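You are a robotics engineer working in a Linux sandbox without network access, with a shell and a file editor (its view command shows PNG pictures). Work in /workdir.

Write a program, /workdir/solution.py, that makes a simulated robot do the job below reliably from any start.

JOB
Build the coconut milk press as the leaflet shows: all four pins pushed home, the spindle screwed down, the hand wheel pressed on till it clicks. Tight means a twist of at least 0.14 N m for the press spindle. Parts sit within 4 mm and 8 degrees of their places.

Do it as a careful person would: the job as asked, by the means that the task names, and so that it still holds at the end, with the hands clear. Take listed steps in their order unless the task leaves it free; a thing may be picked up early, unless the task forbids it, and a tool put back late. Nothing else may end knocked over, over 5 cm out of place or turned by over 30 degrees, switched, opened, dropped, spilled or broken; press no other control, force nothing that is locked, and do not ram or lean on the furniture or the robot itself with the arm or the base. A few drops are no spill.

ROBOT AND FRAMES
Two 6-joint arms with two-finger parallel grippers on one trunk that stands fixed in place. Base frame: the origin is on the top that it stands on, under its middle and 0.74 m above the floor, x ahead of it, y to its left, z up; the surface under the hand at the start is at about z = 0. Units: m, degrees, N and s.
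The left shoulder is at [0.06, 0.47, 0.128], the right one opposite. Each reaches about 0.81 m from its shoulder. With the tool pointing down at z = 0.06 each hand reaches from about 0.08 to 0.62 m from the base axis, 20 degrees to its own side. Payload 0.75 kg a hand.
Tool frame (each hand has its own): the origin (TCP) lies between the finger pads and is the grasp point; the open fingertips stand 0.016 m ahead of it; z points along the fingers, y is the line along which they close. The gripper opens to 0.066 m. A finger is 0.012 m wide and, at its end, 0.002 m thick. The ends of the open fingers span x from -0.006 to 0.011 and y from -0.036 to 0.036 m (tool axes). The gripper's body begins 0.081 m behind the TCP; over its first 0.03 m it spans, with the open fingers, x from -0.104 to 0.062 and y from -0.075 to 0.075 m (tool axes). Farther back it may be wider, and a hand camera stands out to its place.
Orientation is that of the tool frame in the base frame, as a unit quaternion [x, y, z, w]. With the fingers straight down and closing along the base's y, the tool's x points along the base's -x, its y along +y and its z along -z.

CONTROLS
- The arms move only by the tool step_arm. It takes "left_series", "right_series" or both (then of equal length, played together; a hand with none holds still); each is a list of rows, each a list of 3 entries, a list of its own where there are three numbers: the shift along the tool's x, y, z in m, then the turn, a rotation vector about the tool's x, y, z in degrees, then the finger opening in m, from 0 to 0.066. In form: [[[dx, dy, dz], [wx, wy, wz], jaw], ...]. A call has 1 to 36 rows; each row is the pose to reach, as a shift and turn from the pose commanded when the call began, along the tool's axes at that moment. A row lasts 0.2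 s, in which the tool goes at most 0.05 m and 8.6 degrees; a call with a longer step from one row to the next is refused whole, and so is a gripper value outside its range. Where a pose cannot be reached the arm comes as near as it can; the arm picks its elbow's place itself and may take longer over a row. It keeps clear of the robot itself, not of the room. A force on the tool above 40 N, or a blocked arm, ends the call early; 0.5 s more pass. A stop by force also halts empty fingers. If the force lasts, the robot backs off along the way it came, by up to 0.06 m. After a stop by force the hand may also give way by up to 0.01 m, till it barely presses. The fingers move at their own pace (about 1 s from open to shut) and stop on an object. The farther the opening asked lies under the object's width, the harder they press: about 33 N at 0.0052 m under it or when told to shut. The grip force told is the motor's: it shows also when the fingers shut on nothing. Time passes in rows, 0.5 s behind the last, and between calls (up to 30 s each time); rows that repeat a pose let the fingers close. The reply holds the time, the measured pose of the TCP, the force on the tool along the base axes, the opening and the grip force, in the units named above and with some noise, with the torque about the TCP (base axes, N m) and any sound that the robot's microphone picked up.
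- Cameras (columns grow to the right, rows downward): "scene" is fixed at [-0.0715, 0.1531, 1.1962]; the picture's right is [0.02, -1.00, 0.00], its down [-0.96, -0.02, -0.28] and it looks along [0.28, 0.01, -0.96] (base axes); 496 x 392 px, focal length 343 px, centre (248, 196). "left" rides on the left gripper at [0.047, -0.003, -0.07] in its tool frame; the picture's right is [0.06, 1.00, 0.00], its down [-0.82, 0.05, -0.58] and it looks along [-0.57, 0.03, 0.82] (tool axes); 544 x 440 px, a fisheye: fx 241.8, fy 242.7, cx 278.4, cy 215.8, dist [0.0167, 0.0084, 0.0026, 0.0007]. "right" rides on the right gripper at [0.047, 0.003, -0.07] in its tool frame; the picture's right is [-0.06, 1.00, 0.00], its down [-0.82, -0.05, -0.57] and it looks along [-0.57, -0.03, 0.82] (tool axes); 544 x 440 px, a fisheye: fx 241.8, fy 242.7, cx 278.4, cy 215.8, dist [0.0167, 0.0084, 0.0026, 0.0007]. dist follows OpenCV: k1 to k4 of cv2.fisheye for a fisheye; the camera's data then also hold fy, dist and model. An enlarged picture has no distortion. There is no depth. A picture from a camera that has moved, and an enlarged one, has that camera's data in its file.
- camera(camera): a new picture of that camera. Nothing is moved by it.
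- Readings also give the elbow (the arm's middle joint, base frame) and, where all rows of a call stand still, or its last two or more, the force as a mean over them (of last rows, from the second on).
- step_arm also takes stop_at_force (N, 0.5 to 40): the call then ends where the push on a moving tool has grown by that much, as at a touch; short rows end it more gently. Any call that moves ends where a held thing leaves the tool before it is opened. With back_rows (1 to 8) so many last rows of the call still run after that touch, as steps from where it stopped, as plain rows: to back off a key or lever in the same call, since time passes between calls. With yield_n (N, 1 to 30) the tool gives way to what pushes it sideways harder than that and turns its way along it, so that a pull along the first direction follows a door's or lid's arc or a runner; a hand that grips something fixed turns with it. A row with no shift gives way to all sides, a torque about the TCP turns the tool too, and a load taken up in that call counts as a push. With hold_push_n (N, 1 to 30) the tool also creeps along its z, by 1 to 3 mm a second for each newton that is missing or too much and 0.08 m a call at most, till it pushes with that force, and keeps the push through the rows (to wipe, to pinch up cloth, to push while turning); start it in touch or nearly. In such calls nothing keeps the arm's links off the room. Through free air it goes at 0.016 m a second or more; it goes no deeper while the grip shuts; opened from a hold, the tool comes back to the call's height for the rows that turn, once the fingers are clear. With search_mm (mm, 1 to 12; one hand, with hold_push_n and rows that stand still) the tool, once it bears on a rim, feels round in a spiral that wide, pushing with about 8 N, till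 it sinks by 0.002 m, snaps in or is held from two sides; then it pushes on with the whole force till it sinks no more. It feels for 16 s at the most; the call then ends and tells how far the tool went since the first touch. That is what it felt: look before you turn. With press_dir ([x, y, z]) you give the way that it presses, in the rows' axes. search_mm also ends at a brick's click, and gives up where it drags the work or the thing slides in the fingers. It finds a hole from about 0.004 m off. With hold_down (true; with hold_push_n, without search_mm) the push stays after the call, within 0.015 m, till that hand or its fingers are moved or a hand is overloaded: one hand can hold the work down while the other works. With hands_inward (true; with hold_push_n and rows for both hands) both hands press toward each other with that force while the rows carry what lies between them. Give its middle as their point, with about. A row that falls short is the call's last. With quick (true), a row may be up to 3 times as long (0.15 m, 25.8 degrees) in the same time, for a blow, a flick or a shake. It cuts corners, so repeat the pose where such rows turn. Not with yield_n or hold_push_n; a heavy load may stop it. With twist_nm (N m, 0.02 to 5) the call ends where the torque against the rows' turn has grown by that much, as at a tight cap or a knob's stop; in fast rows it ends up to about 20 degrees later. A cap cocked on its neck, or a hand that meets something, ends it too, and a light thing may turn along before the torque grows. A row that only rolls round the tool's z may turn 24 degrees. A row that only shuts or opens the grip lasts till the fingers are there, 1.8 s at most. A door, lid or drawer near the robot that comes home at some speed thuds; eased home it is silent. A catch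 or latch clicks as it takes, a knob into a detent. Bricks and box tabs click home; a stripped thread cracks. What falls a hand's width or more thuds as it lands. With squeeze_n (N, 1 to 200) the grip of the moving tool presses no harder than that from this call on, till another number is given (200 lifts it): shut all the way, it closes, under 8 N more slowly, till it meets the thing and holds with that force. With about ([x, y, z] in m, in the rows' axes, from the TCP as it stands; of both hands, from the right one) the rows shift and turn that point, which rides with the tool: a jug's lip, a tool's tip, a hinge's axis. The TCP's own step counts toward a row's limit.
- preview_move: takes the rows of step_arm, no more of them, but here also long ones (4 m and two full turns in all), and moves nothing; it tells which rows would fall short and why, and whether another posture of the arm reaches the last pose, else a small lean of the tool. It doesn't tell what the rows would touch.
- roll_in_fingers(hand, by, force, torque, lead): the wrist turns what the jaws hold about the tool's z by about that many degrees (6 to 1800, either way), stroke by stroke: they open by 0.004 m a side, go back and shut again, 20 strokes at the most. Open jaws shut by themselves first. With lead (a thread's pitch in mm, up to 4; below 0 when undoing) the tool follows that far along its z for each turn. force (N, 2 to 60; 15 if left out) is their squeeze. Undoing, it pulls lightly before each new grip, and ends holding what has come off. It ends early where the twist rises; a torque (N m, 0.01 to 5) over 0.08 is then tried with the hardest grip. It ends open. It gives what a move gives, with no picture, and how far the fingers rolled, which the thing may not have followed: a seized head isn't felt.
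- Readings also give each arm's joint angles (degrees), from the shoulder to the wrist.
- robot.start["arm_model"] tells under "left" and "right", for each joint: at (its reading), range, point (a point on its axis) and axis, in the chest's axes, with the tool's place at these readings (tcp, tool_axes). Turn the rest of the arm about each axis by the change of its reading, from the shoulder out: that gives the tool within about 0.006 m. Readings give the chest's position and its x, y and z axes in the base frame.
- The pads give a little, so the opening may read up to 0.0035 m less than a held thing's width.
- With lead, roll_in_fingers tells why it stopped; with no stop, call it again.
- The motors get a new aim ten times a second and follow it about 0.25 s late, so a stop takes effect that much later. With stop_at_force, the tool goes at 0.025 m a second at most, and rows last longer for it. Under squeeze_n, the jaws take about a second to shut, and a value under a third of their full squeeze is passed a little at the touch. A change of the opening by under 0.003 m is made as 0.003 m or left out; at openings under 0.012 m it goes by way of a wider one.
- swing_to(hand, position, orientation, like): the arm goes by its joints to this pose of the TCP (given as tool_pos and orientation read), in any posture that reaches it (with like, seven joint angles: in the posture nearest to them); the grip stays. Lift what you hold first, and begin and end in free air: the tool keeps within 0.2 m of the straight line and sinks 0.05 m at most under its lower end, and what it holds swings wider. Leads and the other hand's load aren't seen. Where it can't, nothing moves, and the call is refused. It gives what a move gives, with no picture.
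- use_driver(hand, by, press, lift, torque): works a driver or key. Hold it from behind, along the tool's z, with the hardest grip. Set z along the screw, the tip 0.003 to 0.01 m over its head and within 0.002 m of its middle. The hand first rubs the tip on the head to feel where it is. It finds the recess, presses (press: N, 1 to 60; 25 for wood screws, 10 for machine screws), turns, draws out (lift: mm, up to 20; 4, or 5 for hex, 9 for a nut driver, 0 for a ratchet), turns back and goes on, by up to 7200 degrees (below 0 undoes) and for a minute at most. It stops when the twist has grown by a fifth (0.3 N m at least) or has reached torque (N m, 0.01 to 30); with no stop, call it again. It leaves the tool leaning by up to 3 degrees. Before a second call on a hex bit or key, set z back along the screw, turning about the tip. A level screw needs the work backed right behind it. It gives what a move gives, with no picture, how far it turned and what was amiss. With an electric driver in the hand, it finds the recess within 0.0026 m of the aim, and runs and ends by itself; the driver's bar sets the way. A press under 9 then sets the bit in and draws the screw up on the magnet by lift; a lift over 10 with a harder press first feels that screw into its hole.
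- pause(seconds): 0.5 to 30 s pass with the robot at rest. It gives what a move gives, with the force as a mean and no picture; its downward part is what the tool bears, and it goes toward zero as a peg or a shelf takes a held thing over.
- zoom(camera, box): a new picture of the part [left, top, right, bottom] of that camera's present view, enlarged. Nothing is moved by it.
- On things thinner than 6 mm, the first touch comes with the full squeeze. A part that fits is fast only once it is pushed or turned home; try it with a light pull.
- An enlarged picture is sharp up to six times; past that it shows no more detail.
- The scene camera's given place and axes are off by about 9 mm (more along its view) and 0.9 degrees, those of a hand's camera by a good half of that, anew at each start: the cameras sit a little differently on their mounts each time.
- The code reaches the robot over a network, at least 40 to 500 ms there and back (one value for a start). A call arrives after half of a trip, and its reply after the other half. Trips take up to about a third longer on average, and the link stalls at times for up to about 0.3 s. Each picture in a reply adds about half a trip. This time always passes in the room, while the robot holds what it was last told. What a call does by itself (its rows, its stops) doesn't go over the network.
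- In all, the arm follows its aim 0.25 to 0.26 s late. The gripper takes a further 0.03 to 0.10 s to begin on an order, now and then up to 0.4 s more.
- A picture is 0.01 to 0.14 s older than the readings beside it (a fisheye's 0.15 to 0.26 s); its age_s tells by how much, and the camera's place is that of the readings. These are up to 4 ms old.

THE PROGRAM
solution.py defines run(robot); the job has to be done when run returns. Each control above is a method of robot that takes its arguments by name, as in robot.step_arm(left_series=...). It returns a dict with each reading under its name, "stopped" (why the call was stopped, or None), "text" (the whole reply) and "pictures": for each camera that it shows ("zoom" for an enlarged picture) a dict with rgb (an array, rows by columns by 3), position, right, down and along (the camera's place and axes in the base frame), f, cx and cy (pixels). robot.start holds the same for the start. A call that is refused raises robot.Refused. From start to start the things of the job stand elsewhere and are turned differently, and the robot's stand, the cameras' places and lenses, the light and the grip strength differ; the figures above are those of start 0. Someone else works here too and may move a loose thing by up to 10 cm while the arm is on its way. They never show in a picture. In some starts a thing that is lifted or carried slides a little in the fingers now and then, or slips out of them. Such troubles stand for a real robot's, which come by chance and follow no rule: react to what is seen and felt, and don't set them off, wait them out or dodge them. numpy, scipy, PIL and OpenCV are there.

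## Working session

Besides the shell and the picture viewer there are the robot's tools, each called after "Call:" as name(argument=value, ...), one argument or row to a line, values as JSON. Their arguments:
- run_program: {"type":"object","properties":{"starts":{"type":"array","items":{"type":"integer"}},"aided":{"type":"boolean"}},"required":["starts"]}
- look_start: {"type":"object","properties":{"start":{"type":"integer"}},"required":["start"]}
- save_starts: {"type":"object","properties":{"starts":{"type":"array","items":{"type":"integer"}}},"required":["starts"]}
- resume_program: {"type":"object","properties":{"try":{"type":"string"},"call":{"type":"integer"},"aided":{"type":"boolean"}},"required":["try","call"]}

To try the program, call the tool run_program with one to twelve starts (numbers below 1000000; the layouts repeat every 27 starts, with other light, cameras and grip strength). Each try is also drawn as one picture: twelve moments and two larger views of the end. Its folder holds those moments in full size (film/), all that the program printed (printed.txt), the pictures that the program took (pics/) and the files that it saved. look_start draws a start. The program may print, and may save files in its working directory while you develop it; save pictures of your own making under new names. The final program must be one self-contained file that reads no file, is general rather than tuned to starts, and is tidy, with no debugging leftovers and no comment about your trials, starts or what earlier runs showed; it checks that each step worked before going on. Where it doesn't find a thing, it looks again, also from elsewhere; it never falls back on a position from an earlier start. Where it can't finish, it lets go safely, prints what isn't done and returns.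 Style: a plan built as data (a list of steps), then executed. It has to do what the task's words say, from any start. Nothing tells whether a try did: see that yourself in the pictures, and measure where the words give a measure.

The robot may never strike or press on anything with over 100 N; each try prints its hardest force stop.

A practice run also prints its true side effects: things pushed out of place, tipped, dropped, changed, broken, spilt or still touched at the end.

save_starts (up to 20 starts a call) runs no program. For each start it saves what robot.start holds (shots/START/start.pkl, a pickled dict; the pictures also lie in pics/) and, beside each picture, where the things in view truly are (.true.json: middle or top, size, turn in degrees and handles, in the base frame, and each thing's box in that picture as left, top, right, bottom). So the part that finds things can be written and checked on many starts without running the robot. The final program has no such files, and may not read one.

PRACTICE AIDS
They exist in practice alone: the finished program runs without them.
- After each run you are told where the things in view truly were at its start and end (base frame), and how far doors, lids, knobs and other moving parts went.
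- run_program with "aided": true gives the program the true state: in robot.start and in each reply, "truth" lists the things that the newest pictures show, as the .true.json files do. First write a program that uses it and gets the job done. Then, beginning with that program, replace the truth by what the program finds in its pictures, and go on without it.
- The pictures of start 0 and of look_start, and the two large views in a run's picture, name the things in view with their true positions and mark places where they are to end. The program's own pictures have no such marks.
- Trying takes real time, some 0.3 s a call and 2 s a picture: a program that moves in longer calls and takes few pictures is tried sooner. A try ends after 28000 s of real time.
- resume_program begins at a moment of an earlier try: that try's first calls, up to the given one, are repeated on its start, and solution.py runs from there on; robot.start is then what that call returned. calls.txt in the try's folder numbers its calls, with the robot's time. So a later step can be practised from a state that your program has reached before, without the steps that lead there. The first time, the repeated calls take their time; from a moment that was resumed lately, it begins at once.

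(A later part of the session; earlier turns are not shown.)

```bash
cd /workdir && diff -r /tmp/src_bak10 src | cut -c1-220; wc -l solution.py
```

```text
diff -r /tmp/src_bak10/a_geom.py src/a_geom.py
0a1,11
> """Builds the coconut milk press.
> 
> PLAN, near the end, lists the leaflet's steps, and run() works through them. The parts are modelled as simple solids,
> whose edges are matched to enlarged pictures. One Kalman filter holds the parts' poses together with the errors of the
> arms and cameras, which are first learnt from looks at the press's base. For each step a planner chooses the hand and
> the grasp; the part is watched in the fingers, felt into its seat, pressed or screwed home, and checked in a picture.
> After trouble the hands put down what they hold, the bench is searched anew, and the step is taken up again.
> 
> Lengths are in metres and angles in degrees unless said otherwise. A pose is a 4 x 4 matrix.
> """
> 
37a49,52
> def moved(pose, vector):
>     return frame(None, vector) @ pose
> 
> 
73,76d87
< def wrap(degrees, period=360.0):
<     return (degrees + period / 2) % period - period / 2
< 
< 
108,114c119,121
< def doubt(millimetres, degrees, axes=None):
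<     """The covariance of a pose from its deviations along and about `axes` (its own if None)."""
<     cov = np.diag(np.r_[np.ones(3) * millimetres * MM, np.ones(3) * np.radians(degrees)] ** 2)
<     if axes is None:
<         return cov
<     a = adjoint(frame(axes[:3, :3]))
<     return a @ cov @ a.T
---
> def doubt(millimetres, degrees):
>     """The covariance of a pose from its deviations along and about its own axes."""
>     return np.diag(np.r_[np.ones(3) * millimetres * MM, np.ones(3) * np.radians(degrees)] ** 2)
diff -r /tmp/src_bak10/b_shapes.py src/b_shapes.py
26,28c26,28
<         run = np.roll(low, -1, 0) - low + np.roll(high, -1, 0) - high
<         self.sides = unit(np.cross(run, high - low + np.roll(high - low, -1, 0)))
<         self.axis = unit(np.cross(run[0], run[1]))
---
>         rim = np.roll(low, -1, 0) - low + np.roll(high, -1, 0) - high
>         self.sides = unit(np.cross(rim, high - low + np.roll(high - low, -1, 0)))
>         self.axis = unit(np.cross(rim[0], rim[1]))
diff -r /tmp/src_bak10/c_parts.py src/c_parts.py
20,21c20,21
< def tenon(tip, shoulder):
<     full, cut, way = oblong(-12.7, 12.7, -8.85, 8.85), oblong(-11, 11, -7.1, 7.1), np.sign(shoulder - tip)
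---
> def tenon(tip, root):
>     full, cut, way = oblong(-12.7, 12.7, -8.85, 8.85), oblong(-11, 11, -7.1, 7.1), np.sign(root - tip)
23c23
<     return [(PINE, chamfer), (PINE, box(-12.7, 12.7, -8.85, 8.85, *sorted((tip + 2 * way, shoulder))))]
---
>     return [(PINE, chamfer), (PINE, box(-12.7, 12.7, -8.85, 8.85, *sorted((tip + 2 * way, root))))]
52c52,53
< WHEEL = Shape([(BLACK, rod(13, 0, 15.6)), (BLACK, rod(25.4, 15.6, 25.8)), (BLACK, cone(25.4, 22.2, 25.8, 30))] + lobes())
---
> WHEEL = Shape([(BLACK, rod(13, 0, 15.6)), (BLACK, rod(25.4, 15.6, 25.8)), (BLACK, cone(25.4, 22.2, 25.8, 30))]
>               + lobes())
54c55,56
<                [(0.5, rod(7.9, 5, 27.8).at(-55))] + [(0.5, box(x - 14.15, x + 14.15, -10.1, 10.1, 5, 27.8)) for x in (0, 55)])
---
>                [(0.5, rod(7.9, 5, 27.8).at(-55))]
>                + [(0.5, box(x - 14.15, x + 14.15, -10.1, 10.1, 5, 27.8)) for x in (0, 55)])
73c75,76
<     return Shape([(stuff, piece.moved(shift(y=side * width / 2))) for side in FINGERS for stuff, piece in FINGERS[side]])
---
>     return Shape([(stuff, piece.moved(shift(y=side * width / 2)))
>                   for side, pieces in FINGERS.items() for stuff, piece in pieces])
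82c85,86
< TRUNK = Shape([(ROBOT, rod(54, 0, 125)), (ROBOT, cone(28, 28, 110, 510, -135)), (ROBOT, box(-180, -60, -70, 70, 500, 820))])
---
> TRUNK = Shape([(ROBOT, rod(54, 0, 125)), (ROBOT, cone(28, 28, 110, 510, -135)),
>                (ROBOT, box(-180, -60, -70, 70, 500, 820))])
diff -r /tmp/src_bak10/d_vision.py src/d_vision.py
76,77c76,77
<         self.points, self.pixels, self.normals = points[i][keep], pixels[i][keep], normals[keep]
<         self.scale, self.material = scale[i][keep], material[:, keep]
---
>         self.points, self.pixels, self.scale = points[i][keep], pixels[i][keep], scale[i][keep]
>         self.normals = normals[keep]
98c98,99
<         merit = size ** 2 / (size ** 2 + plain ** 2) * np.clip(0.85 + self.trust[:, None] * (1.1 * agree - 0.65), 0.05, 1)
---
>         suits = np.clip(0.85 + self.trust[:, None] * (1.1 * agree - 0.65), 0.05, 1)
>         merit = size ** 2 / (size ** 2 + plain ** 2) * suits
101c102,103
<         offset = np.arange(-reach, reach + 1) + np.clip(0.5 * (before - after) / (before - 2 * middle + after - 1e-9), -1, 1)
---
>         peak = np.clip(0.5 * (before - after) / (before - 2 * middle + after - 1e-9), -1, 1)
>         offset = np.arange(-reach, reach + 1) + peak
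150c152,153
<             z = z + np.linalg.solve(information + np.eye(6), ((weight * miss) @ self.jacobian + home - z)[..., None])[..., 0]
---
>             pull = (weight * miss) @ self.jacobian + home - z
>             z = z + np.linalg.solve(information + np.eye(6), pull[..., None])[..., 0]
diff -r /tmp/src_bak10/e_arm.py src/e_arm.py
17a18,21
> def foot(hand):
>     return shift(*shoulder(hand)[:2])
> 
> 
diff -r /tmp/src_bak10/f_plan.py src/f_plan.py
27c27
<     """The room, cautiously reckoned, between the hand at these joint readings and the barred zone round its arm's foot."""
---
>     """A cautious measure of the room between the hand, at these joint readings, and the zone round its arm's foot."""
53c53
<     """The bench, things of known shape on it, and unknown clutter; for an arm with this mount and these joint errors."""
---
>     """The bench, the known things on it and the unknown clutter, for an arm with this mount and these errors."""
82c82
< def joint_length(hand, a, b):
---
> def joint_length(a, b):
97c97
<         return clear(np.linspace(a, b, int(joint_length(hand, a, b) / 0.012) + 3)).all()
---
>         return clear(np.linspace(a, b, int(joint_length(a, b) / 0.012) + 3)).all()
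103,105c103,106
<         tools = tool_at(hand, start + (goal - start) * part + DICE.normal(size=(count, 6)) * spread * (4, 0, 0, 6, 8, 10))
<         inward = (shoulder(hand) - tools[:, :3, 3]) * (1, 1, 0) * DICE.uniform(-0.05, 0.25 * spread, (count, 1)).clip(None, 0.6)
<         tools[:, :3, 3] += inward + EZ * DICE.uniform(0, 0.25, (count, 1))
---
>         scatter = DICE.normal(size=(count, 6)) * spread * (4, 0, 0, 6, 8, 10)
>         tools = tool_at(hand, start + (goal - start) * part + scatter)
>         inward, upward = DICE.uniform(-0.05, 0.25 * spread, (count, 1)), DICE.uniform(0, 0.25, (count, 1))
>         tools[:, :3, 3] += (shoulder(hand) - tools[:, :3, 3]) * (1, 1, 0) * np.minimum(inward, 0.6) + EZ * upward
109c110
<         lengths = joint_length(hand, nodes[:, None], nodes) + 0.08
---
>         lengths = joint_length(nodes[:, None], nodes) + 0.08
139,141c140,145
<         cramp = np.where(room < least - 3 * MM, np.inf, 5 * np.maximum(least - room, 0) / MM)
<         cost[i] = (cramp + (tilt / 45) ** 2 + 0.5 * (q[i, 3] / 120) ** 2 + 0.3 * (q[i, 5] / 150) ** 2 + 5 * tools[i, 2, 1] ** 2
<                    + 2 * np.exp(-spare[i] / 7) + 2 * np.exp(-np.maximum(room, 0) / 0.007) + 5 * np.exp((22 - q[i, 2]) / 16))
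---
>         cramped = np.where(room < least - 3 * MM, np.inf, 5 * np.maximum(least - room, 0) / MM)
>         close = 2 * np.exp(-np.maximum(room, 0) / 0.007)
>         leaning = (tilt / 45) ** 2 + 5 * tools[i, 2, 1] ** 2
>         twisted = 0.5 * (q[i, 3] / 120) ** 2 + 0.3 * (q[i, 5] / 150) ** 2
>         stretched = 2 * np.exp(-spare[i] / 7) + 5 * np.exp((22 - q[i, 2]) / 16)
>         cost[i] = cramped + close + leaning + twisted + stretched
diff -r /tmp/src_bak10/g_motion.py src/g_motion.py
10a11,15
> def push(way, newtons):
>     """The wrench of a plain push."""
>     return np.r_[way * newtons, 0, 0, 0]
> 
> 
64,65c69,70
<         push = SOFTNESS * (levers(self.hand, q).T @ (np.zeros(6) + wrench))
<         return q - self.belief.error(self.hand, q) - SAG * weight + lag + push
---
>         lead = SOFTNESS * (levers(self.hand, q).T @ (np.zeros(6) + wrench))
>         return q - self.belief.error(self.hand, q) - SAG * weight + lag + lead
98,99c103,105
<                 self.link.call('swing_to', hand=self.hand, position=aim[:3, 3].tolist(), like=np.insert(self.q, 2, 0).tolist(),
<                                orientation=Rotation.from_matrix(aim[:3, :3]).as_quat().tolist())
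---
>                 self.link.call('swing_to', hand=self.hand, position=aim[:3, 3].tolist(),
>                                orientation=Rotation.from_matrix(aim[:3, :3]).as_quat().tolist(),
>                                like=np.insert(self.q, 2, 0).tolist())
115c121
<             count = int(max(joint_length(self.hand, start, end) / 0.026, np.abs(end - start).max() / 5.5)) + 2
---
>             count = int(max(joint_length(start, end) / 0.026, np.abs(end - start).max() / 5.5)) + 2
133c139
<         self.follow(self.solve(np.array([frame(None, off) @ pose for off in rounds + [np.zeros(3)]])), np.r_[way * force, 0, 0, 0])
---
>         self.follow(self.solve(np.array([moved(pose, off) for off in rounds] + [pose])), push(way, force))
135c141
<     def nudge(self, pose, point, wrench=0.0):
---
>     def nudge(self, pose, point):
147c153
<         self.send([self.order(q + step, way, wrench)] * 3 + [self.order(q + step, 0.3 * way, wrench)])
---
>         self.send([self.order(q + step, way)] * 3 + [self.order(q + step, 0.3 * way)])
151,152c157,158
<         for side, moved in enumerate((way < -0.5, way > 0.5)):
<             self.learnt[side] += moved * np.clip(0.6 * short, -0.4, 0.4)
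---
>         for side, turned in enumerate((way < -0.5, way > 0.5)):
>             self.learnt[side] += turned * np.clip(0.6 * short, -0.4, 0.4)
207c213
<     def zoom(self, camera, box):
---
>     def zoom(self, camera, bounds):
209,210c215,216
<         box = np.clip(np.round(box), 0, (width, height) * 2).astype(int)
<         if min(box[2:] - box[:2]) < 12:
---
>         bounds = np.clip(np.round(bounds), 0, (width, height) * 2).astype(int)
>         if min(bounds[2:] - bounds[:2]) < 12:
212c218
<         picture = self.link.hear(self.link.robot.zoom(camera=camera, box=box.tolist()))['pictures']['zoom']
---
>         picture = self.link.hear(self.link.robot.zoom(camera=camera, box=bounds.tolist()))['pictures']['zoom']
232c238,239
<         return self.zoom(camera, [corners[[0, 3], 0].max(), corners[:2, 1].max(), corners[1:3, 0].min(), corners[2:, 1].min()])
---
>         u, v = corners.T
>         return self.zoom(camera, [u[[0, 3]].max(), v[:2].max(), u[1:3].min(), v[2:].min()])
diff -r /tmp/src_bak10/h_kinds.py src/h_kinds.py
68,69c68,72
<         r = pose[:3, :3] @ rest[:3, :3].T
<         yaw = heading((r[0, 0] + r[1, 1], r[1, 0] - r[0, 1])) if rest[2, 2] > 0.8 else heading(pose[:2, 2]) - heading(rest[:2, 2])
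---
>         if rest[2, 2] > 0.8:
>             r = pose[:3, :3] @ rest[:3, :3].T
>             yaw = heading((r[0, 0] + r[1, 1], r[1, 0] - r[0, 1]))
>         else:
>             yaw = heading(pose[:2, 2]) - heading(rest[:2, 2])
104c107,108
<          pinches(0, 18, SLIGHT[:5], [shift(y=y * MM) @ turn(EZ, 90) for y in range(-45, 46, 15)]), 50, 5, sure=0.6, heft=50),
---
>          pinches(0, 18, SLIGHT[:5], [shift(y=y * MM) @ turn(EZ, 90) for y in range(-45, 46, 15)]),
>          50, 5, sure=0.6, heft=50),
107c111,112
<          np.concatenate([pinches(0, 9, range(70, 146, 5), ALL_ROUND[:12], 3), pinches(0, 8, range(50, 66, 5), ALL_ROUND[:12], 5)]),
---
>          np.concatenate([pinches(0, 9, range(70, 146, 5), ALL_ROUND[:12], 3),
>                          pinches(0, 8, range(50, 66, 5), ALL_ROUND[:12], 5)]),
112c117,118
<     Kind('pan', PAN, ALL_ROUND[:1], [STANDING], pinches(50.45, 19, SLIGHT, np.delete(ALL_ROUND, range(4, 9), 0)), 3.1, 7),
---
>     Kind('pan', PAN, ALL_ROUND[:1], [STANDING],
>          pinches(50.45, 19, SLIGHT, np.delete(ALL_ROUND, range(4, 9), 0)), 3.1, 7),
122a129
> PARTS = [name for kind in KINDS.values() if kind.grasps is not None for name in kind.names]
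diff -r /tmp/src_bak10/i_find.py src/i_find.py
43c43
<         view.size, self.bearing = np.array([400, 400]), bearing
---
>         view.size = np.array([400, 400])
58c58,59
<         key = (kind.name, id(rest), 8 * round((90 - angle(sight, EZ)) / 8), 15 * round(bearing / 15) % period, round(np.log2(detail)))
---
>         height, side = 8 * round((90 - angle(sight, EZ)) / 8), 15 * round(bearing / 15) % period
>         key = kind.name, id(rest), height, side, round(np.log2(detail))
60,61c61,62
<             cls.made[key] = cls(kind.shape, rest, *key[2:4], detail)
<         return cls.made[key], hinge(True, yaw + period * round((bearing - key[3]) / period))
---
>             cls.made[key] = cls(kind.shape, rest, height, side, detail)
>         return cls.made[key], hinge(True, yaw + period * round((bearing - side) / period))
75c76,77
<         self.bare, self.index = self.tints[..., TABLE] > 0.5, np.arange(self.covered.size, dtype=np.int32).reshape(self.covered.shape)
---
>         self.bare = self.tints[..., TABLE] > 0.5
>         self.index = np.arange(self.covered.size, dtype=np.int32).reshape(self.covered.shape)
86c88,89
<                 cv2.fillConvexPoly(mask, cv2.convexHull(np.clip(self.view.project(local), -3e4, 3e4).astype(np.int32)), 1)
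---
>                 pixels = np.clip(self.view.project(local), -3e4, 3e4).astype(np.int32)
>                 cv2.fillConvexPoly(mask, cv2.convexHull(pixels), 1)
94c97
<         """For each pixel of a smaller picture: the colour's slopes, the edge's slant, and whether it is open to view."""
---
>         """For each pixel of a smaller picture: the colour's slopes, the edge's slant, and whether it is in view."""
101c104,105
<             self.scaled[scale] = np.dstack([slopes, (u * u - v * v).sum(2), 2 * (u * v).sum(2), np.ones_like(u[..., 0])])
---
>             slant = np.dstack([(u * u - v * v).sum(2), 2 * (u * v).sum(2)])
>             self.scaled[scale] = np.dstack([slopes, slant, np.ones_like(u[..., 0])])
103c107,108
<         hidden = cv2.resize(cv2.dilate(self.covered, np.ones((5, 5))), features.shape[1::-1], interpolation=cv2.INTER_NEAREST)
---
>         hidden = cv2.dilate(self.covered, np.ones((5, 5)))
>         hidden = cv2.resize(hidden, features.shape[1::-1], interpolation=cv2.INTER_NEAREST)
127c132,133
<         weights = np.c_[stencil.change * nx * 0.6, stencil.change * ny * 0.6, plain * (nx ** 2 - ny ** 2), plain * 2 * nx * ny]
---
>         weights = np.c_[stencil.change * nx * 0.6, stencil.change * ny * 0.6,
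>                         plain * (nx ** 2 - ny ** 2), plain * 2 * nx * ny]
129c135,136
<         score = np.einsum('hnk,nk->h', there[..., :8], weights) / np.maximum(there[..., 8].sum(1), 0.7 * len(points)) * tint[hopeful]
---
>         in_view = np.maximum(there[..., 8].sum(1), 0.7 * len(points))
>         score = np.einsum('hnk,nk->h', there[..., :8], weights) / in_view * tint[hopeful]
144c151,152
<         found = []
---
>         span, found = min(kind.period(rest), kind.span), []
>         yaws = np.linspace(-span / 2, span / 2, int(np.ceil(span / np.degrees(3 * detail / size))), endpoint=False)
146,147c154
<             span = min(kind.period(rest), kind.span)
<             for yaw in np.linspace(-span / 2, span / 2, int(np.ceil(span / np.degrees(3 * detail / size))), endpoint=False):
---
>             for yaw in yaws:
160c167,168
<         away = cv2.distanceTransform(1 - mask, cv2.DIST_L2, 3) * norm(pose[:3, 3] - self.camera[:3, 3]) / self.view.focal
---
>         pixel = norm(pose[:3, 3] - self.camera[:3, 3]) / self.view.focal
>         away = cv2.distanceTransform(1 - mask, cv2.DIST_L2, 3) * pixel
diff -r /tmp/src_bak10/j_bench.py src/j_bench.py
55c55
<         bodies = [(TRUNK, np.eye(4))] + [(FOOT, frame(None, shoulder(hand) * (1, 1, 0))) for hand in SIDE]
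---
>         bodies = [(TRUNK, np.eye(4))] + [(FOOT, foot(hand)) for hand in SIDE]
64,65c64,66
<         bodies += [(FOOT_BERTH, frame(None, shoulder(h) * (1, 1, 0))) for h in SIDE]
<         return Obstacles(bodies, self.clutter, mount=self.pose((hand, 'mount')), errors=self.belief.value[hand, 'offset'])
---
>         bodies += [(FOOT_BERTH, foot(either)) for either in SIDE]
>         mount, errors = self.pose((hand, 'mount')), self.belief.value[hand, 'offset']
>         return Obstacles(bodies, self.clutter, mount=mount, errors=errors)
151,152c152,153
<         q = self.arms[hand].solve(tool)
<         roomy = leeway(q) > -5 and self.obstacles(hand, other_arm=False).arm_room(hand, q[None], hand_balls(OPEN))[0] > 4 * MM
---
>         q, obstacles = self.arms[hand].solve(tool), self.obstacles(hand, other_arm=False)
>         roomy = leeway(q) > -5 and obstacles.arm_room(hand, q[None], hand_balls(OPEN))[0] > 4 * MM
157c158
<         q = posture(hand, frame(None, shoulder(hand) * (1, 1, 0)) @ turn(EZ, -yaw * SIDE[hand]) @ shift(0.24, 0, 0.33) @ DOWN)
---
>         q = posture(hand, foot(hand) @ turn(EZ, -yaw * SIDE[hand]) @ shift(0.24, 0, 0.33) @ DOWN)
170c171
<                                 + 2 * joint_length(hand, arm.q, postures[i]), hand, postures[i]))
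---
>                                 + 2 * joint_length(arm.q, postures[i]), hand, postures[i]))
206,207c207,208
<                 apart = np.linalg.norm((postures[:, None] - np.array(used + [postures[0]])) * (2, 2, 2, 1, 1, 0.5), axis=2)
<                 used.append(postures[apart.min(1).argmax()])
---
>                 changes = (postures[:, None] - np.array(used + [postures[0]])) * (2, 2, 2, 1, 1, 0.5)
>                 used.append(postures[np.linalg.norm(changes, axis=2).min(1).argmax()])
diff -r /tmp/src_bak10/k_scout.py src/k_scout.py
10a11,16
> def walled(heights, tops):
>     """The clutter of these heights, with a wall behind the last bare row of the bench."""
>     last = max(np.flatnonzero((tops == 0).sum(1) > 10), default=len(tops))
>     return Clutter(np.where(np.arange(len(tops))[:, None] > last + 2, 1.0, heights))
> 
> 
60c66,67
<             if bench.in_view(view, name) > 0.65 and not (bench.observe(view, name, jolt) or bench.inspect(view.camera, name, jolt)):
---
>             due = bench.in_view(view, name) > 0.65
>             if due and not (bench.observe(view, name, jolt) or bench.inspect(view.camera, name, jolt)):
74c81
<         """How much speaks against a find: earlier mistakes there, and a place among the other things far to the side."""
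---
>         """What speaks against a find: mistakes made there before, and a place far to the side of the base."""
86c93
<             known = any(other is kind and kind.apart(pose, bench.pose(name)) < 0.014 for name, other in bench.things.items())
---
>             known = any(kind.apart(pose, bench.pose(name)) < 0.014 for name in kind.names if name in bench.things)
108c115
<         self.wanted = [name for name in self.wanted if name in self.bench.things or KINDS[name.split()[0]].grasps is not None]
---
>         self.wanted = [name for name in self.wanted if name in self.bench.things or name in PARTS]
130c137
<         self.bench.clutter = self.walled(self.strange * self.tops, self.tops)
---
>         self.bench.clutter = walled(self.strange * self.tops, self.tops)
133,137d139
<     def walled(self, heights, tops):
<         """The clutter of these heights, with a wall behind the last bare row of the bench."""
<         last = max(np.flatnonzero((tops == 0).sum(1) > 10), default=len(tops))
<         return Clutter(np.where(np.arange(len(tops))[:, None] > last + 2, 1.0, heights))
< 
144c146
<                 bench.clutter = self.walled(UNSURVEYED, finder.clutter()[1])
---
>                 bench.clutter = walled(UNSURVEYED, finder.clutter()[1])
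diff -r /tmp/src_bak10/l_fit.py src/l_fit.py
5,12d4
< def moved(pose, vector):
<     return frame(None, vector) @ pose
< 
< 
< def push(way, newtons):
<     return np.r_[way * newtons, 0, 0, 0]
< 
< 
22c14,15
<     def __init__(self, host, pose, depth, play, way=-EZ, lead=0.0, short=0.0, slack=3.0, force=4.0, sliding=False, secures=()):
---
>     def __init__(self, host, pose, depth, play, way=-EZ, lead=0.0, short=0.0, slack=3.0, force=4.0,
>                  sliding=False, secures=()):
122c115
<             hops.append(Hop(name, hand, spin @ kind.grasps[grasp], seat, kind.turns[like] @ inv(spin), total[like, grasp]))
---
>             hops.append(Hop(name, hand, spin @ kind.grasps[grasp], seat, kind.turns[like] @ inv(spin), total.min()))
126c119
<         """Each hand's best hop to a free spot, from where a second one leads on: now, or when things stand as imagined."""
---
>         """Each hand's best hop to a free spot from which another leads on: now, or when things stand as imagined."""
156c149
<     def rescue(self, jobs, lying):
---
>     def rescue(self, jobs, strewn):
160c153
<             names = [name for name in kind.names if name in lying and name not in imagined]
---
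>             names = [name for name in kind.names if name in strewn and name not in imagined]
176c169
<     def clearing(self, names, lying):
---
>     def clearing(self, names, strewn):
179,180c172,174
<         for cost, other in sorted((min(self.ease(name, {other: shift(z=1.0)}) for name in names), other) for other in lying
<                                   if other not in names):
---
>         eased = [(min(self.ease(name, {other: shift(z=1.0)}) for name in names), other)
>                  for other in strewn if other not in names]
>         for cost, other in sorted(eased):
371c365
<         """The shift that makes up for an error along the line of sight, as told by where the part met the seat's face."""
---
>         """The shift that makes up for an error along the line of sight, told by where the part met the seat."""
472,473c466,468
<         lying = [name for name in loose if self.bench.things[name].grasps is not None and name not in self.left_in]
<         hop = self.planner.rescue(jobs, lying) or self.planner.next_hop({name: self.way_out(name) for name in names}, seat)
---
>         strewn = [name for name in loose if name in PARTS and name not in self.left_in]
>         outs = {name: self.way_out(name) for name in names}
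>         hop = self.planner.rescue(jobs, strewn) or self.planner.next_hop(outs, seat)
475c470
<             hop = self.planner.clearing(names, lying) or hop
---
>             hop = self.planner.clearing(names, strewn) or hop
diff -r /tmp/src_bak10/m_build.py src/m_build.py
16c16
<         """Tells whether a part that may have gone `reach` mm along its axis is at its place; else it may be loose again."""
---
>         """Tells whether a part that may have gone `reach` mm is at its place; if far from it, it is loose again."""
74a75
>         wrench = np.r_[way, np.cross(turned[:3, :3] @ tip, way)]
79c80
<                 arm.line(moved(turned, end - way * (left - step)), 0.004, np.r_[way, np.cross(turned[:3, :3] @ tip, way)] * force)
---
>                 arm.line(moved(turned, end - way * (left - step)), 0.004, wrench * force)
85c86,87
<         self.belief.put(name, moved(kind.nearest(seat.home(bench), bench.pose(name)), -way * max(left, 0)), own_doubt(kind, 3, 2))
---
>         pushed = moved(kind.nearest(seat.home(bench), bench.pose(name)), -way * max(left, 0))
>         self.belief.put(name, pushed, own_doubt(kind, 3, 2))
103c105
<         hand = self.press(seat, np.array([0, 0, 30 * MM]), lambda force, left: 'snap' in link.sounds or 'click' in link.sounds)
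---
>         hand = self.press(seat, 30 * MM * EZ, lambda force, left: 'snap' in link.sounds or 'click' in link.sounds)
163c165
<         heights = []
---
>         heights, strokes = [], 3 * 360 // (5 * len(turns))
169c171
<             if len(heights) > 3 * 360 / (5 * len(turns)) and heights[-int(3 * 360 / (5 * len(turns))) - 1] - heights[-1] < SCREW_PITCH / 2:
---
>             if len(heights) > strokes and heights[-strokes - 1] - heights[-1] < SCREW_PITCH / 2:
diff -r /tmp/src_bak10/n_run.py src/n_run.py
23c23,24
<     Step('lay the beam on the uprights', 'beam', Seat('base', at(0, 0, 158.1), depth=30, play=1.8, secures=['upright'])),
---
>     Step('lay the beam on the uprights', 'beam',
>          Seat('base', at(0, 0, 158.1), depth=30, play=1.8, secures=['upright'])),
37c38
<     """Does something, clearing up and beginning anew after each trouble; tells whether it worked."""
---
>     """Does something, clearing up and beginning anew after trouble of any sort; tells whether it worked."""
44c45
<         except (Trouble, builder.bench.link.robot.Refused) as trouble:
---
>         except Exception as trouble:
46c47
<             log('TROUBLE', trouble)  # dev
---
>             log('TROUBLE', trouble, '' if isinstance(trouble, Trouble) else __import__('traceback').format_exc())  # dev
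63a65
>         print('Done: %s.' % step.words)
2716 solution.py
```

Call:
run_program(
  starts=[90,99],
)

```text
start 90: the program ran to its end; ended at 2183 s after 1065 calls; force stops 0; side effects: none; picture: runs/040_start90/film.png
truly, at the start (base frame, m): steel cup middle [0.189, 0.048, 0.017], turned -75.0 degrees; spouted drip pan middle [0.372, -0.127, 0.011], turned 102.0 degrees; drain disc middle [0.406, -0.277, 0.015], turned -123.0 degrees; perforated sleeve middle [0.103, -0.163, 0.029], turned 28.0 degrees; wooden plunger middle [0.158, 0.233, 0.035], turned -92.0 degrees; pine upright middle [0.382, 0.449, 0.086], turned 20.0 degrees; pine upright middle [0.559, 0.178, 0.086], turned 111.0 degrees; cross beam middle [0.636, 0.33, 0.016], turned 99.0 degrees; cross pin middle [0.226, 0.471, 0.014], turned -88.0 degrees; cross pin middle [0.228, 0.435, 0.014], turned -88.0 degrees; cross pin middle [0.229, 0.4, 0.014], turned -88.0 degrees; cross pin middle [0.231, 0.364, 0.014], turned -88.0 degrees; press spindle middle [0.489, 0.146, 0.013], turned -35.0 degrees; hand wheel middle [0.263, 0.267, 0.015], turned 47.0 degrees; steel spindle middle [0.385, -0.545, 0.085], turned -90.0 degrees; brass back plate middle [0.435, -0.395, 0.02], turned 0.0 degrees
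truly, at the end (base frame, m): steel cup middle [0.302, 0.084, 0.027], turned -15.0 degrees; spouted drip pan middle [0.379, 0.086, 0.057], turned -90.0 degrees; drain disc middle [0.396, 0.084, 0.068], turned -33.0 degrees; perforated sleeve middle [0.396, 0.085, 0.087], turned 71.0 degrees; wooden plunger middle [0.396, 0.084, 0.099], turned -76.0 degrees; pine upright middle [0.395, -0.005, 0.102], turned -90.0 degrees; pine upright middle [0.395, 0.175, 0.102], turned 90.0 degrees; cross beam middle [0.396, 0.086, 0.174], turned 90.0 degrees; cross pin middle [0.388, -0.005, 0.172], turned -90.0 degrees; cross pin middle [0.389, 0.176, 0.172], turned -90.0 degrees; cross pin middle [0.388, 0.175, 0.03], turned -89.0 degrees; cross pin middle [0.388, -0.005, 0.03], turned -90.0 degrees; press spindle middle [0.396, 0.086, 0.178], turned 102.0 degrees; hand wheel middle [0.396, 0.086, 0.223], turned 102.0 degrees; brown mailer right inner wall middle [0.103, 0.698, 0.002], turned to 0.0 degrees (shut 90.0, open 0.0); brown mailer right wall top middle [0.103, 0.73, 0.002], turned to 0.0 degrees (shut 90.0, open 0.0)
truly, parts that move: brown mailer right inner wall turns from 90 (shut) to 0 (open) degrees: 0 at the start, 0 to 0 on the way, 0 at the end; brown mailer right wall top turns from 90 (shut) to 0 (open) degrees: 0 at the start, 0 to 0 on the way, 0 at the end; brown mailer right back ear turns from 90 (shut) to 0 (open) degrees: 0 at the start, 0 to 0 on the way, 0 at the end; brown mailer right lid wing turns from 90 (shut) to 0 (open) degrees: 0 at the start, 0 to 0 on the way, 0 at the end
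Done: stand the cup in its ring.
Done: set the pan on the pedestal, spout over the cup.
Done: lay the drain disc in the pan.
Done: stand the sleeve on the disc.
Trouble: the plunger is not where it was.
Done: lower the plunger into the sleeve.
Done: stand the right upright in its mortise.
Done: stand the left upright in its mortise.
Done: lay the beam on the uprights.
Done: push the lower right pin home.
Done: push the lower left pin home.
Done: push the upper right pin home.
Done: push the upper left pin home.
Done: screw the spindle down tight.
Done: press the hand wheel on till it clicks.
Done: push the upper right pin home.
Done: push the upper left pin home.
The press is built.

start 99: the program ran to its end; ended at 2020 s after 978 calls; force stops 0; side effects: none; picture: runs/040_start99/film.png
truly, at the start (base frame, m): steel cup middle [0.18, 0.152, 0.017], turned 155.0 degrees; spouted drip pan middle [0.376, -0.114, 0.011], turned 9.0 degrees; drain disc middle [0.131, -0.105, 0.015], turned -115.0 degrees; perforated sleeve middle [0.221, -0.236, 0.029], turned -30.0 degrees; wooden plunger middle [0.583, 0.292, 0.035], turned -133.0 degrees; pine upright middle [0.256, 0.186, 0.086], turned -173.0 degrees; pine upright middle [0.158, 0.294, 0.086], turned 19.0 degrees; cross beam middle [0.401, 0.255, 0.016], turned 0.0 degrees; cross pin middle [0.263, 0.456, 0.014], turned -93.0 degrees; cross pin middle [0.261, 0.42, 0.014], turned -93.0 degrees; cross pin middle [0.259, 0.385, 0.014], turned -93.0 degrees; cross pin middle [0.258, 0.349, 0.014], turned -93.0 degrees; press spindle middle [0.364, 0.488, 0.013], turned -91.0 degrees; hand wheel middle [0.648, 0.4, 0.015], turned 105.0 degrees; steel spindle middle [0.385, -0.545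, 0.085], turned -90.0 degrees; brass back plate middle [0.435, -0.395, 0.02], turned 0.0 degrees
truly, at the end (base frame, m): steel cup middle [0.302, 0.085, 0.027], turned -98.0 degrees; spouted drip pan middle [0.378, 0.083, 0.057], turned -89.0 degrees; drain disc middle [0.394, 0.086, 0.068], turned -84.0 degrees; perforated sleeve middle [0.394, 0.087, 0.087], turned 41.0 degrees; wooden plunger middle [0.395, 0.085, 0.099], turned -162.0 degrees; pine upright middle [0.395, -0.005, 0.102], turned 90.0 degrees; pine upright middle [0.395, 0.175, 0.102], turned 90.0 degrees; cross beam middle [0.395, 0.086, 0.174], turned 90.0 degrees; cross pin middle [0.387, 0.176, 0.172], turned -91.0 degrees; cross pin middle [0.388, -0.004, 0.172], turned -90.0 degrees; cross pin middle [0.388, 0.175, 0.03], turned -89.0 degrees; cross pin middle [0.388, -0.005, 0.03], turned -90.0 degrees; press spindle middle [0.395, 0.086, 0.178], turned 149.0 degrees; hand wheel middle [0.395, 0.086, 0.223], turned 56.0 degrees; brown mailer right inner wall middle [0.103, 0.698, 0.002], turned to 0.0 degrees (shut 90.0, open 0.0); brown mailer right wall top middle [0.103, 0.73, 0.002], turned to 0.0 degrees (shut 90.0, open 0.0)
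truly, parts that move: brown mailer right inner wall turns from 90 (shut) to 0 (open) degrees: 0 at the start, 0 to 0 on the way, 0 at the end; brown mailer right wall top turns from 90 (shut) to 0 (open) degrees: 0 at the start, 0 to 0 on the way, 0 at the end; brown mailer right lid wing turns from 90 (shut) to 0 (open) degrees: 0 at the start, 0 to 0 on the way, 0 at the end
Done: stand the cup in its ring.
Done: set the pan on the pedestal, spout over the cup.
Done: lay the drain disc in the pan.
Done: stand the sleeve on the disc.
Done: lower the plunger into the sleeve.
Done: stand the right upright in its mortise.
Done: stand the left upright in its mortise.
Done: lay the beam on the uprights.
Done: push the lower right pin home.
Done: push the lower left pin home.
Done: push the upper right pin home.
Done: push the upper left pin home.
Done: screw the spindle down tight.
Done: press the hand wheel on till it clicks.
Done: push the upper right pin home.
The press is built.
```

```bash
cd /workdir; ls runs | tail -14; grep -c UNDONE runs/039_*/log.txt; grep -h UNDONE runs/039_*/log.txt | cut -c1-120; cmp solution.py runs/040_start90/solution.py 2>&1 | head -2; ls runs/040_start90
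```

```text
038_start7
038_start9
039_start54
039_start57
039_start58
039_start60
039_start61
039_start62
039_start66
039_start67
039_start69
039_start71
040_start90
040_start99
runs/039_start54/log.txt:0
runs/039_start57/log.txt:0
runs/039_start58/log.txt:0
runs/039_start60/log.txt:1
runs/039_start61/log.txt:1
runs/039_start62/log.txt:0
runs/039_start66/log.txt:1
runs/039_start67/log.txt:0
runs/039_start69/log.txt:0
runs/039_start71/log.txt:0
985 UNDONE ['push the upper left pin home']
913 UNDONE ['push the upper right pin home']
924 UNDONE ['push the upper left pin home']
calls.txt
film
film.png
pics
printed.txt
solution.py
```

View /workdir/runs/040_start90/film.png

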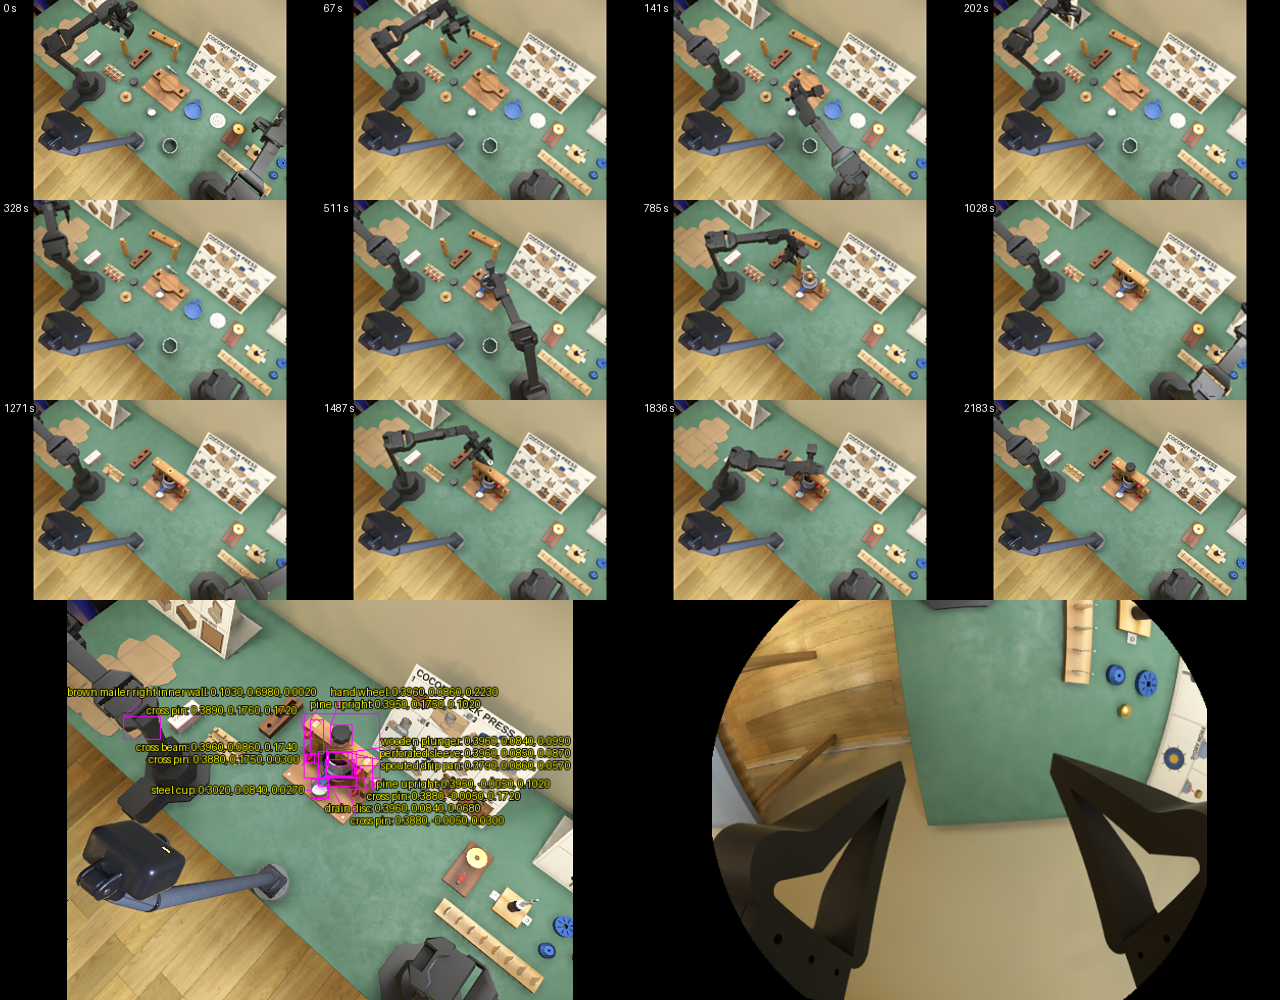

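```bash
cd /workdir && for s in 60 61 66; do echo == $s; grep -n "offset pin\|UNDONE" runs/039_start$s/log.txt | cut -c1-130 | tail -22; done
```

```text
== 60
558:546    offset pin 1 [-32.3   0.4  -1.6] 0.9 deg
563:549    offset pin 1 [-32.3   0.3  -1.9] 1.3 deg
577:567    offset pin 1 [-0.1  0.3 -0.2] 0.4 deg
605:603    offset pin 2 [-31.9  -1.5  -2.4] 3.7 deg
610:607    offset pin 2 [-32.   -0.8  -1.6] 3.7 deg
621:622    offset pin 2 [ 0.2 -0.3 -2.3] 2.0 deg
650:660    offset pin 3 [-33.9  -0.5  -2.6] 0.1 deg
655:664    offset pin 3 [-32.8   0.   -3.5] 1.7 deg
666:679    offset pin 3 [-0.3 -0.5 -0.3] 0.5 deg
703:726    offset pin 4 [-33.3   0.1  -1.5] 1.9 deg
708:729    offset pin 4 [-33.5   0.   -2. ] 2.4 deg
719:743    offset pin 4 [-1.2 -0.  -0.9] 1.0 deg
875:982    offset pin 4 [-2.7  0.5 -0.5] 0.9 deg
879:985    offset pin 4 [-2.7  0.1 -1. ] 0.9 deg
880:985    offset pin 4 [-2.7  0.1 -1. ] 0.9 deg
881:985 UNDONE ['push the upper left pin home']
885:988    offset pin 3 [-1.8  0.3 -0.2] 0.3 deg
889:991    offset pin 3 [-0.4 -1.9 -4.4] 2.1 deg
893:994    offset pin 2 [-0.3 -0.3 -1.5] 1.6 deg
897:997    offset pin 1 [ 0.5 -1.3 -4.6] 1.9 deg
906:1003    offset pin 4 [-1.6 -0.3 -3.2] 1.4 deg
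913:1016    offset pin 4 [ 0.3  0.2 -1.1] 0.6 deg
== 61
527:464    offset pin 1 [-31.4   0.5  -2. ] 1.3 deg
532:467    offset pin 1 [-31.4   0.4  -2.2] 1.8 deg
548:488    offset pin 1 [-0.2  0.6 -0.2] 0.3 deg
575:522    offset pin 2 [-32.   -1.6  -2.8] 3.5 deg
580:526    offset pin 2 [-31.9  -1.3  -2.6] 3.1 deg
596:546    offset pin 2 [-0.4 -0.3  0.7] 0.1 deg
623:580    offset pin 3 [-33.3  -0.4  -2.5] 3.0 deg
629:586    offset pin 3 [-33.   -0.1  -2.8] 2.5 deg
641:602    offset pin 3 [-0.   0.3 -0.8] 0.5 deg
671:635    offset pin 4 [-32.5  -0.4  -2.9] 2.7 deg
676:638    offset pin 4 [-32.8  -0.3  -1.8] 2.4 deg
687:654    offset pin 4 [-1.   0.2 -0.9] 1.2 deg
857:907    offset pin 4 [-1.1 -0.3 -1.1] 3.0 deg
861:910    offset pin 3 [-2.3 -0.1 -0.5] 0.3 deg
865:913    offset pin 3 [-1.7 -1.7 -3. ] 2.0 deg
866:913    offset pin 3 [-1.7 -1.7 -3. ] 2.0 deg
867:913 UNDONE ['push the upper right pin home']
871:916    offset pin 2 [-0.4 -0.3 -0.8] 1.6 deg
875:919    offset pin 1 [-0.5  0.3  0.1] 0.4 deg
885:928    offset pin 3 [-1.8 -0.9 -2.8] 1.8 deg
893:942    offset pin 3 [ 0.5 -0.1 -2.2] 1.1 deg
== 66
540:490    offset pin 1 [-34.1   1.1  -1.4] 1.6 deg
546:496    offset pin 1 [-34.    1.1  -1.3] 2.3 deg
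558:512    offset pin 1 [-0.2  0.2 -1. ] 1.3 deg
591:545    offset pin 2 [-33.9  -1.1  -2. ] 2.9 deg
596:549    offset pin 2 [-34.1  -0.8  -1.6] 3.2 deg
608:565    offset pin 2 [-0.4 -0.6  0.3] 0.4 deg
638:606    offset pin 3 [-31.5  -0.8  -3.3] 2.8 deg
643:609    offset pin 3 [-32.1  -0.4  -1.9] 2.8 deg
654:625    offset pin 3 [-1.5 -0.4 -0.9] 1.2 deg
684:657    offset pin 4 [-33.5   0.6  -4.3] 2.8 deg
689:660    offset pin 4 [-33.6   0.6  -1.9] 2.3 deg
700:675    offset pin 4 [-1.3 -0.2 -0.8] 1.0 deg
860:921    offset pin 4 [-3.5  0.3 -0.3] 0.6 deg
864:924    offset pin 4 [-3.3 -1.3 -3. ] 1.7 deg
865:924    offset pin 4 [-3.3 -1.3 -3. ] 1.7 deg
866:924 UNDONE ['push the upper left pin home']
870:927    offset pin 3 [-1.4 -2.1 -3.4] 1.9 deg
874:930    offset pin 2 [-0.5 -0.3 -0.3] 0.9 deg
878:933    offset pin 1 [-0.5 -0.1 -0.3] 0.8 deg
887:939    offset pin 4 [-4.3 -0.3 -1. ] 0.8 deg
894:950    offset pin 4 [-1.3 -0.  -0.9] 1.2 deg
```

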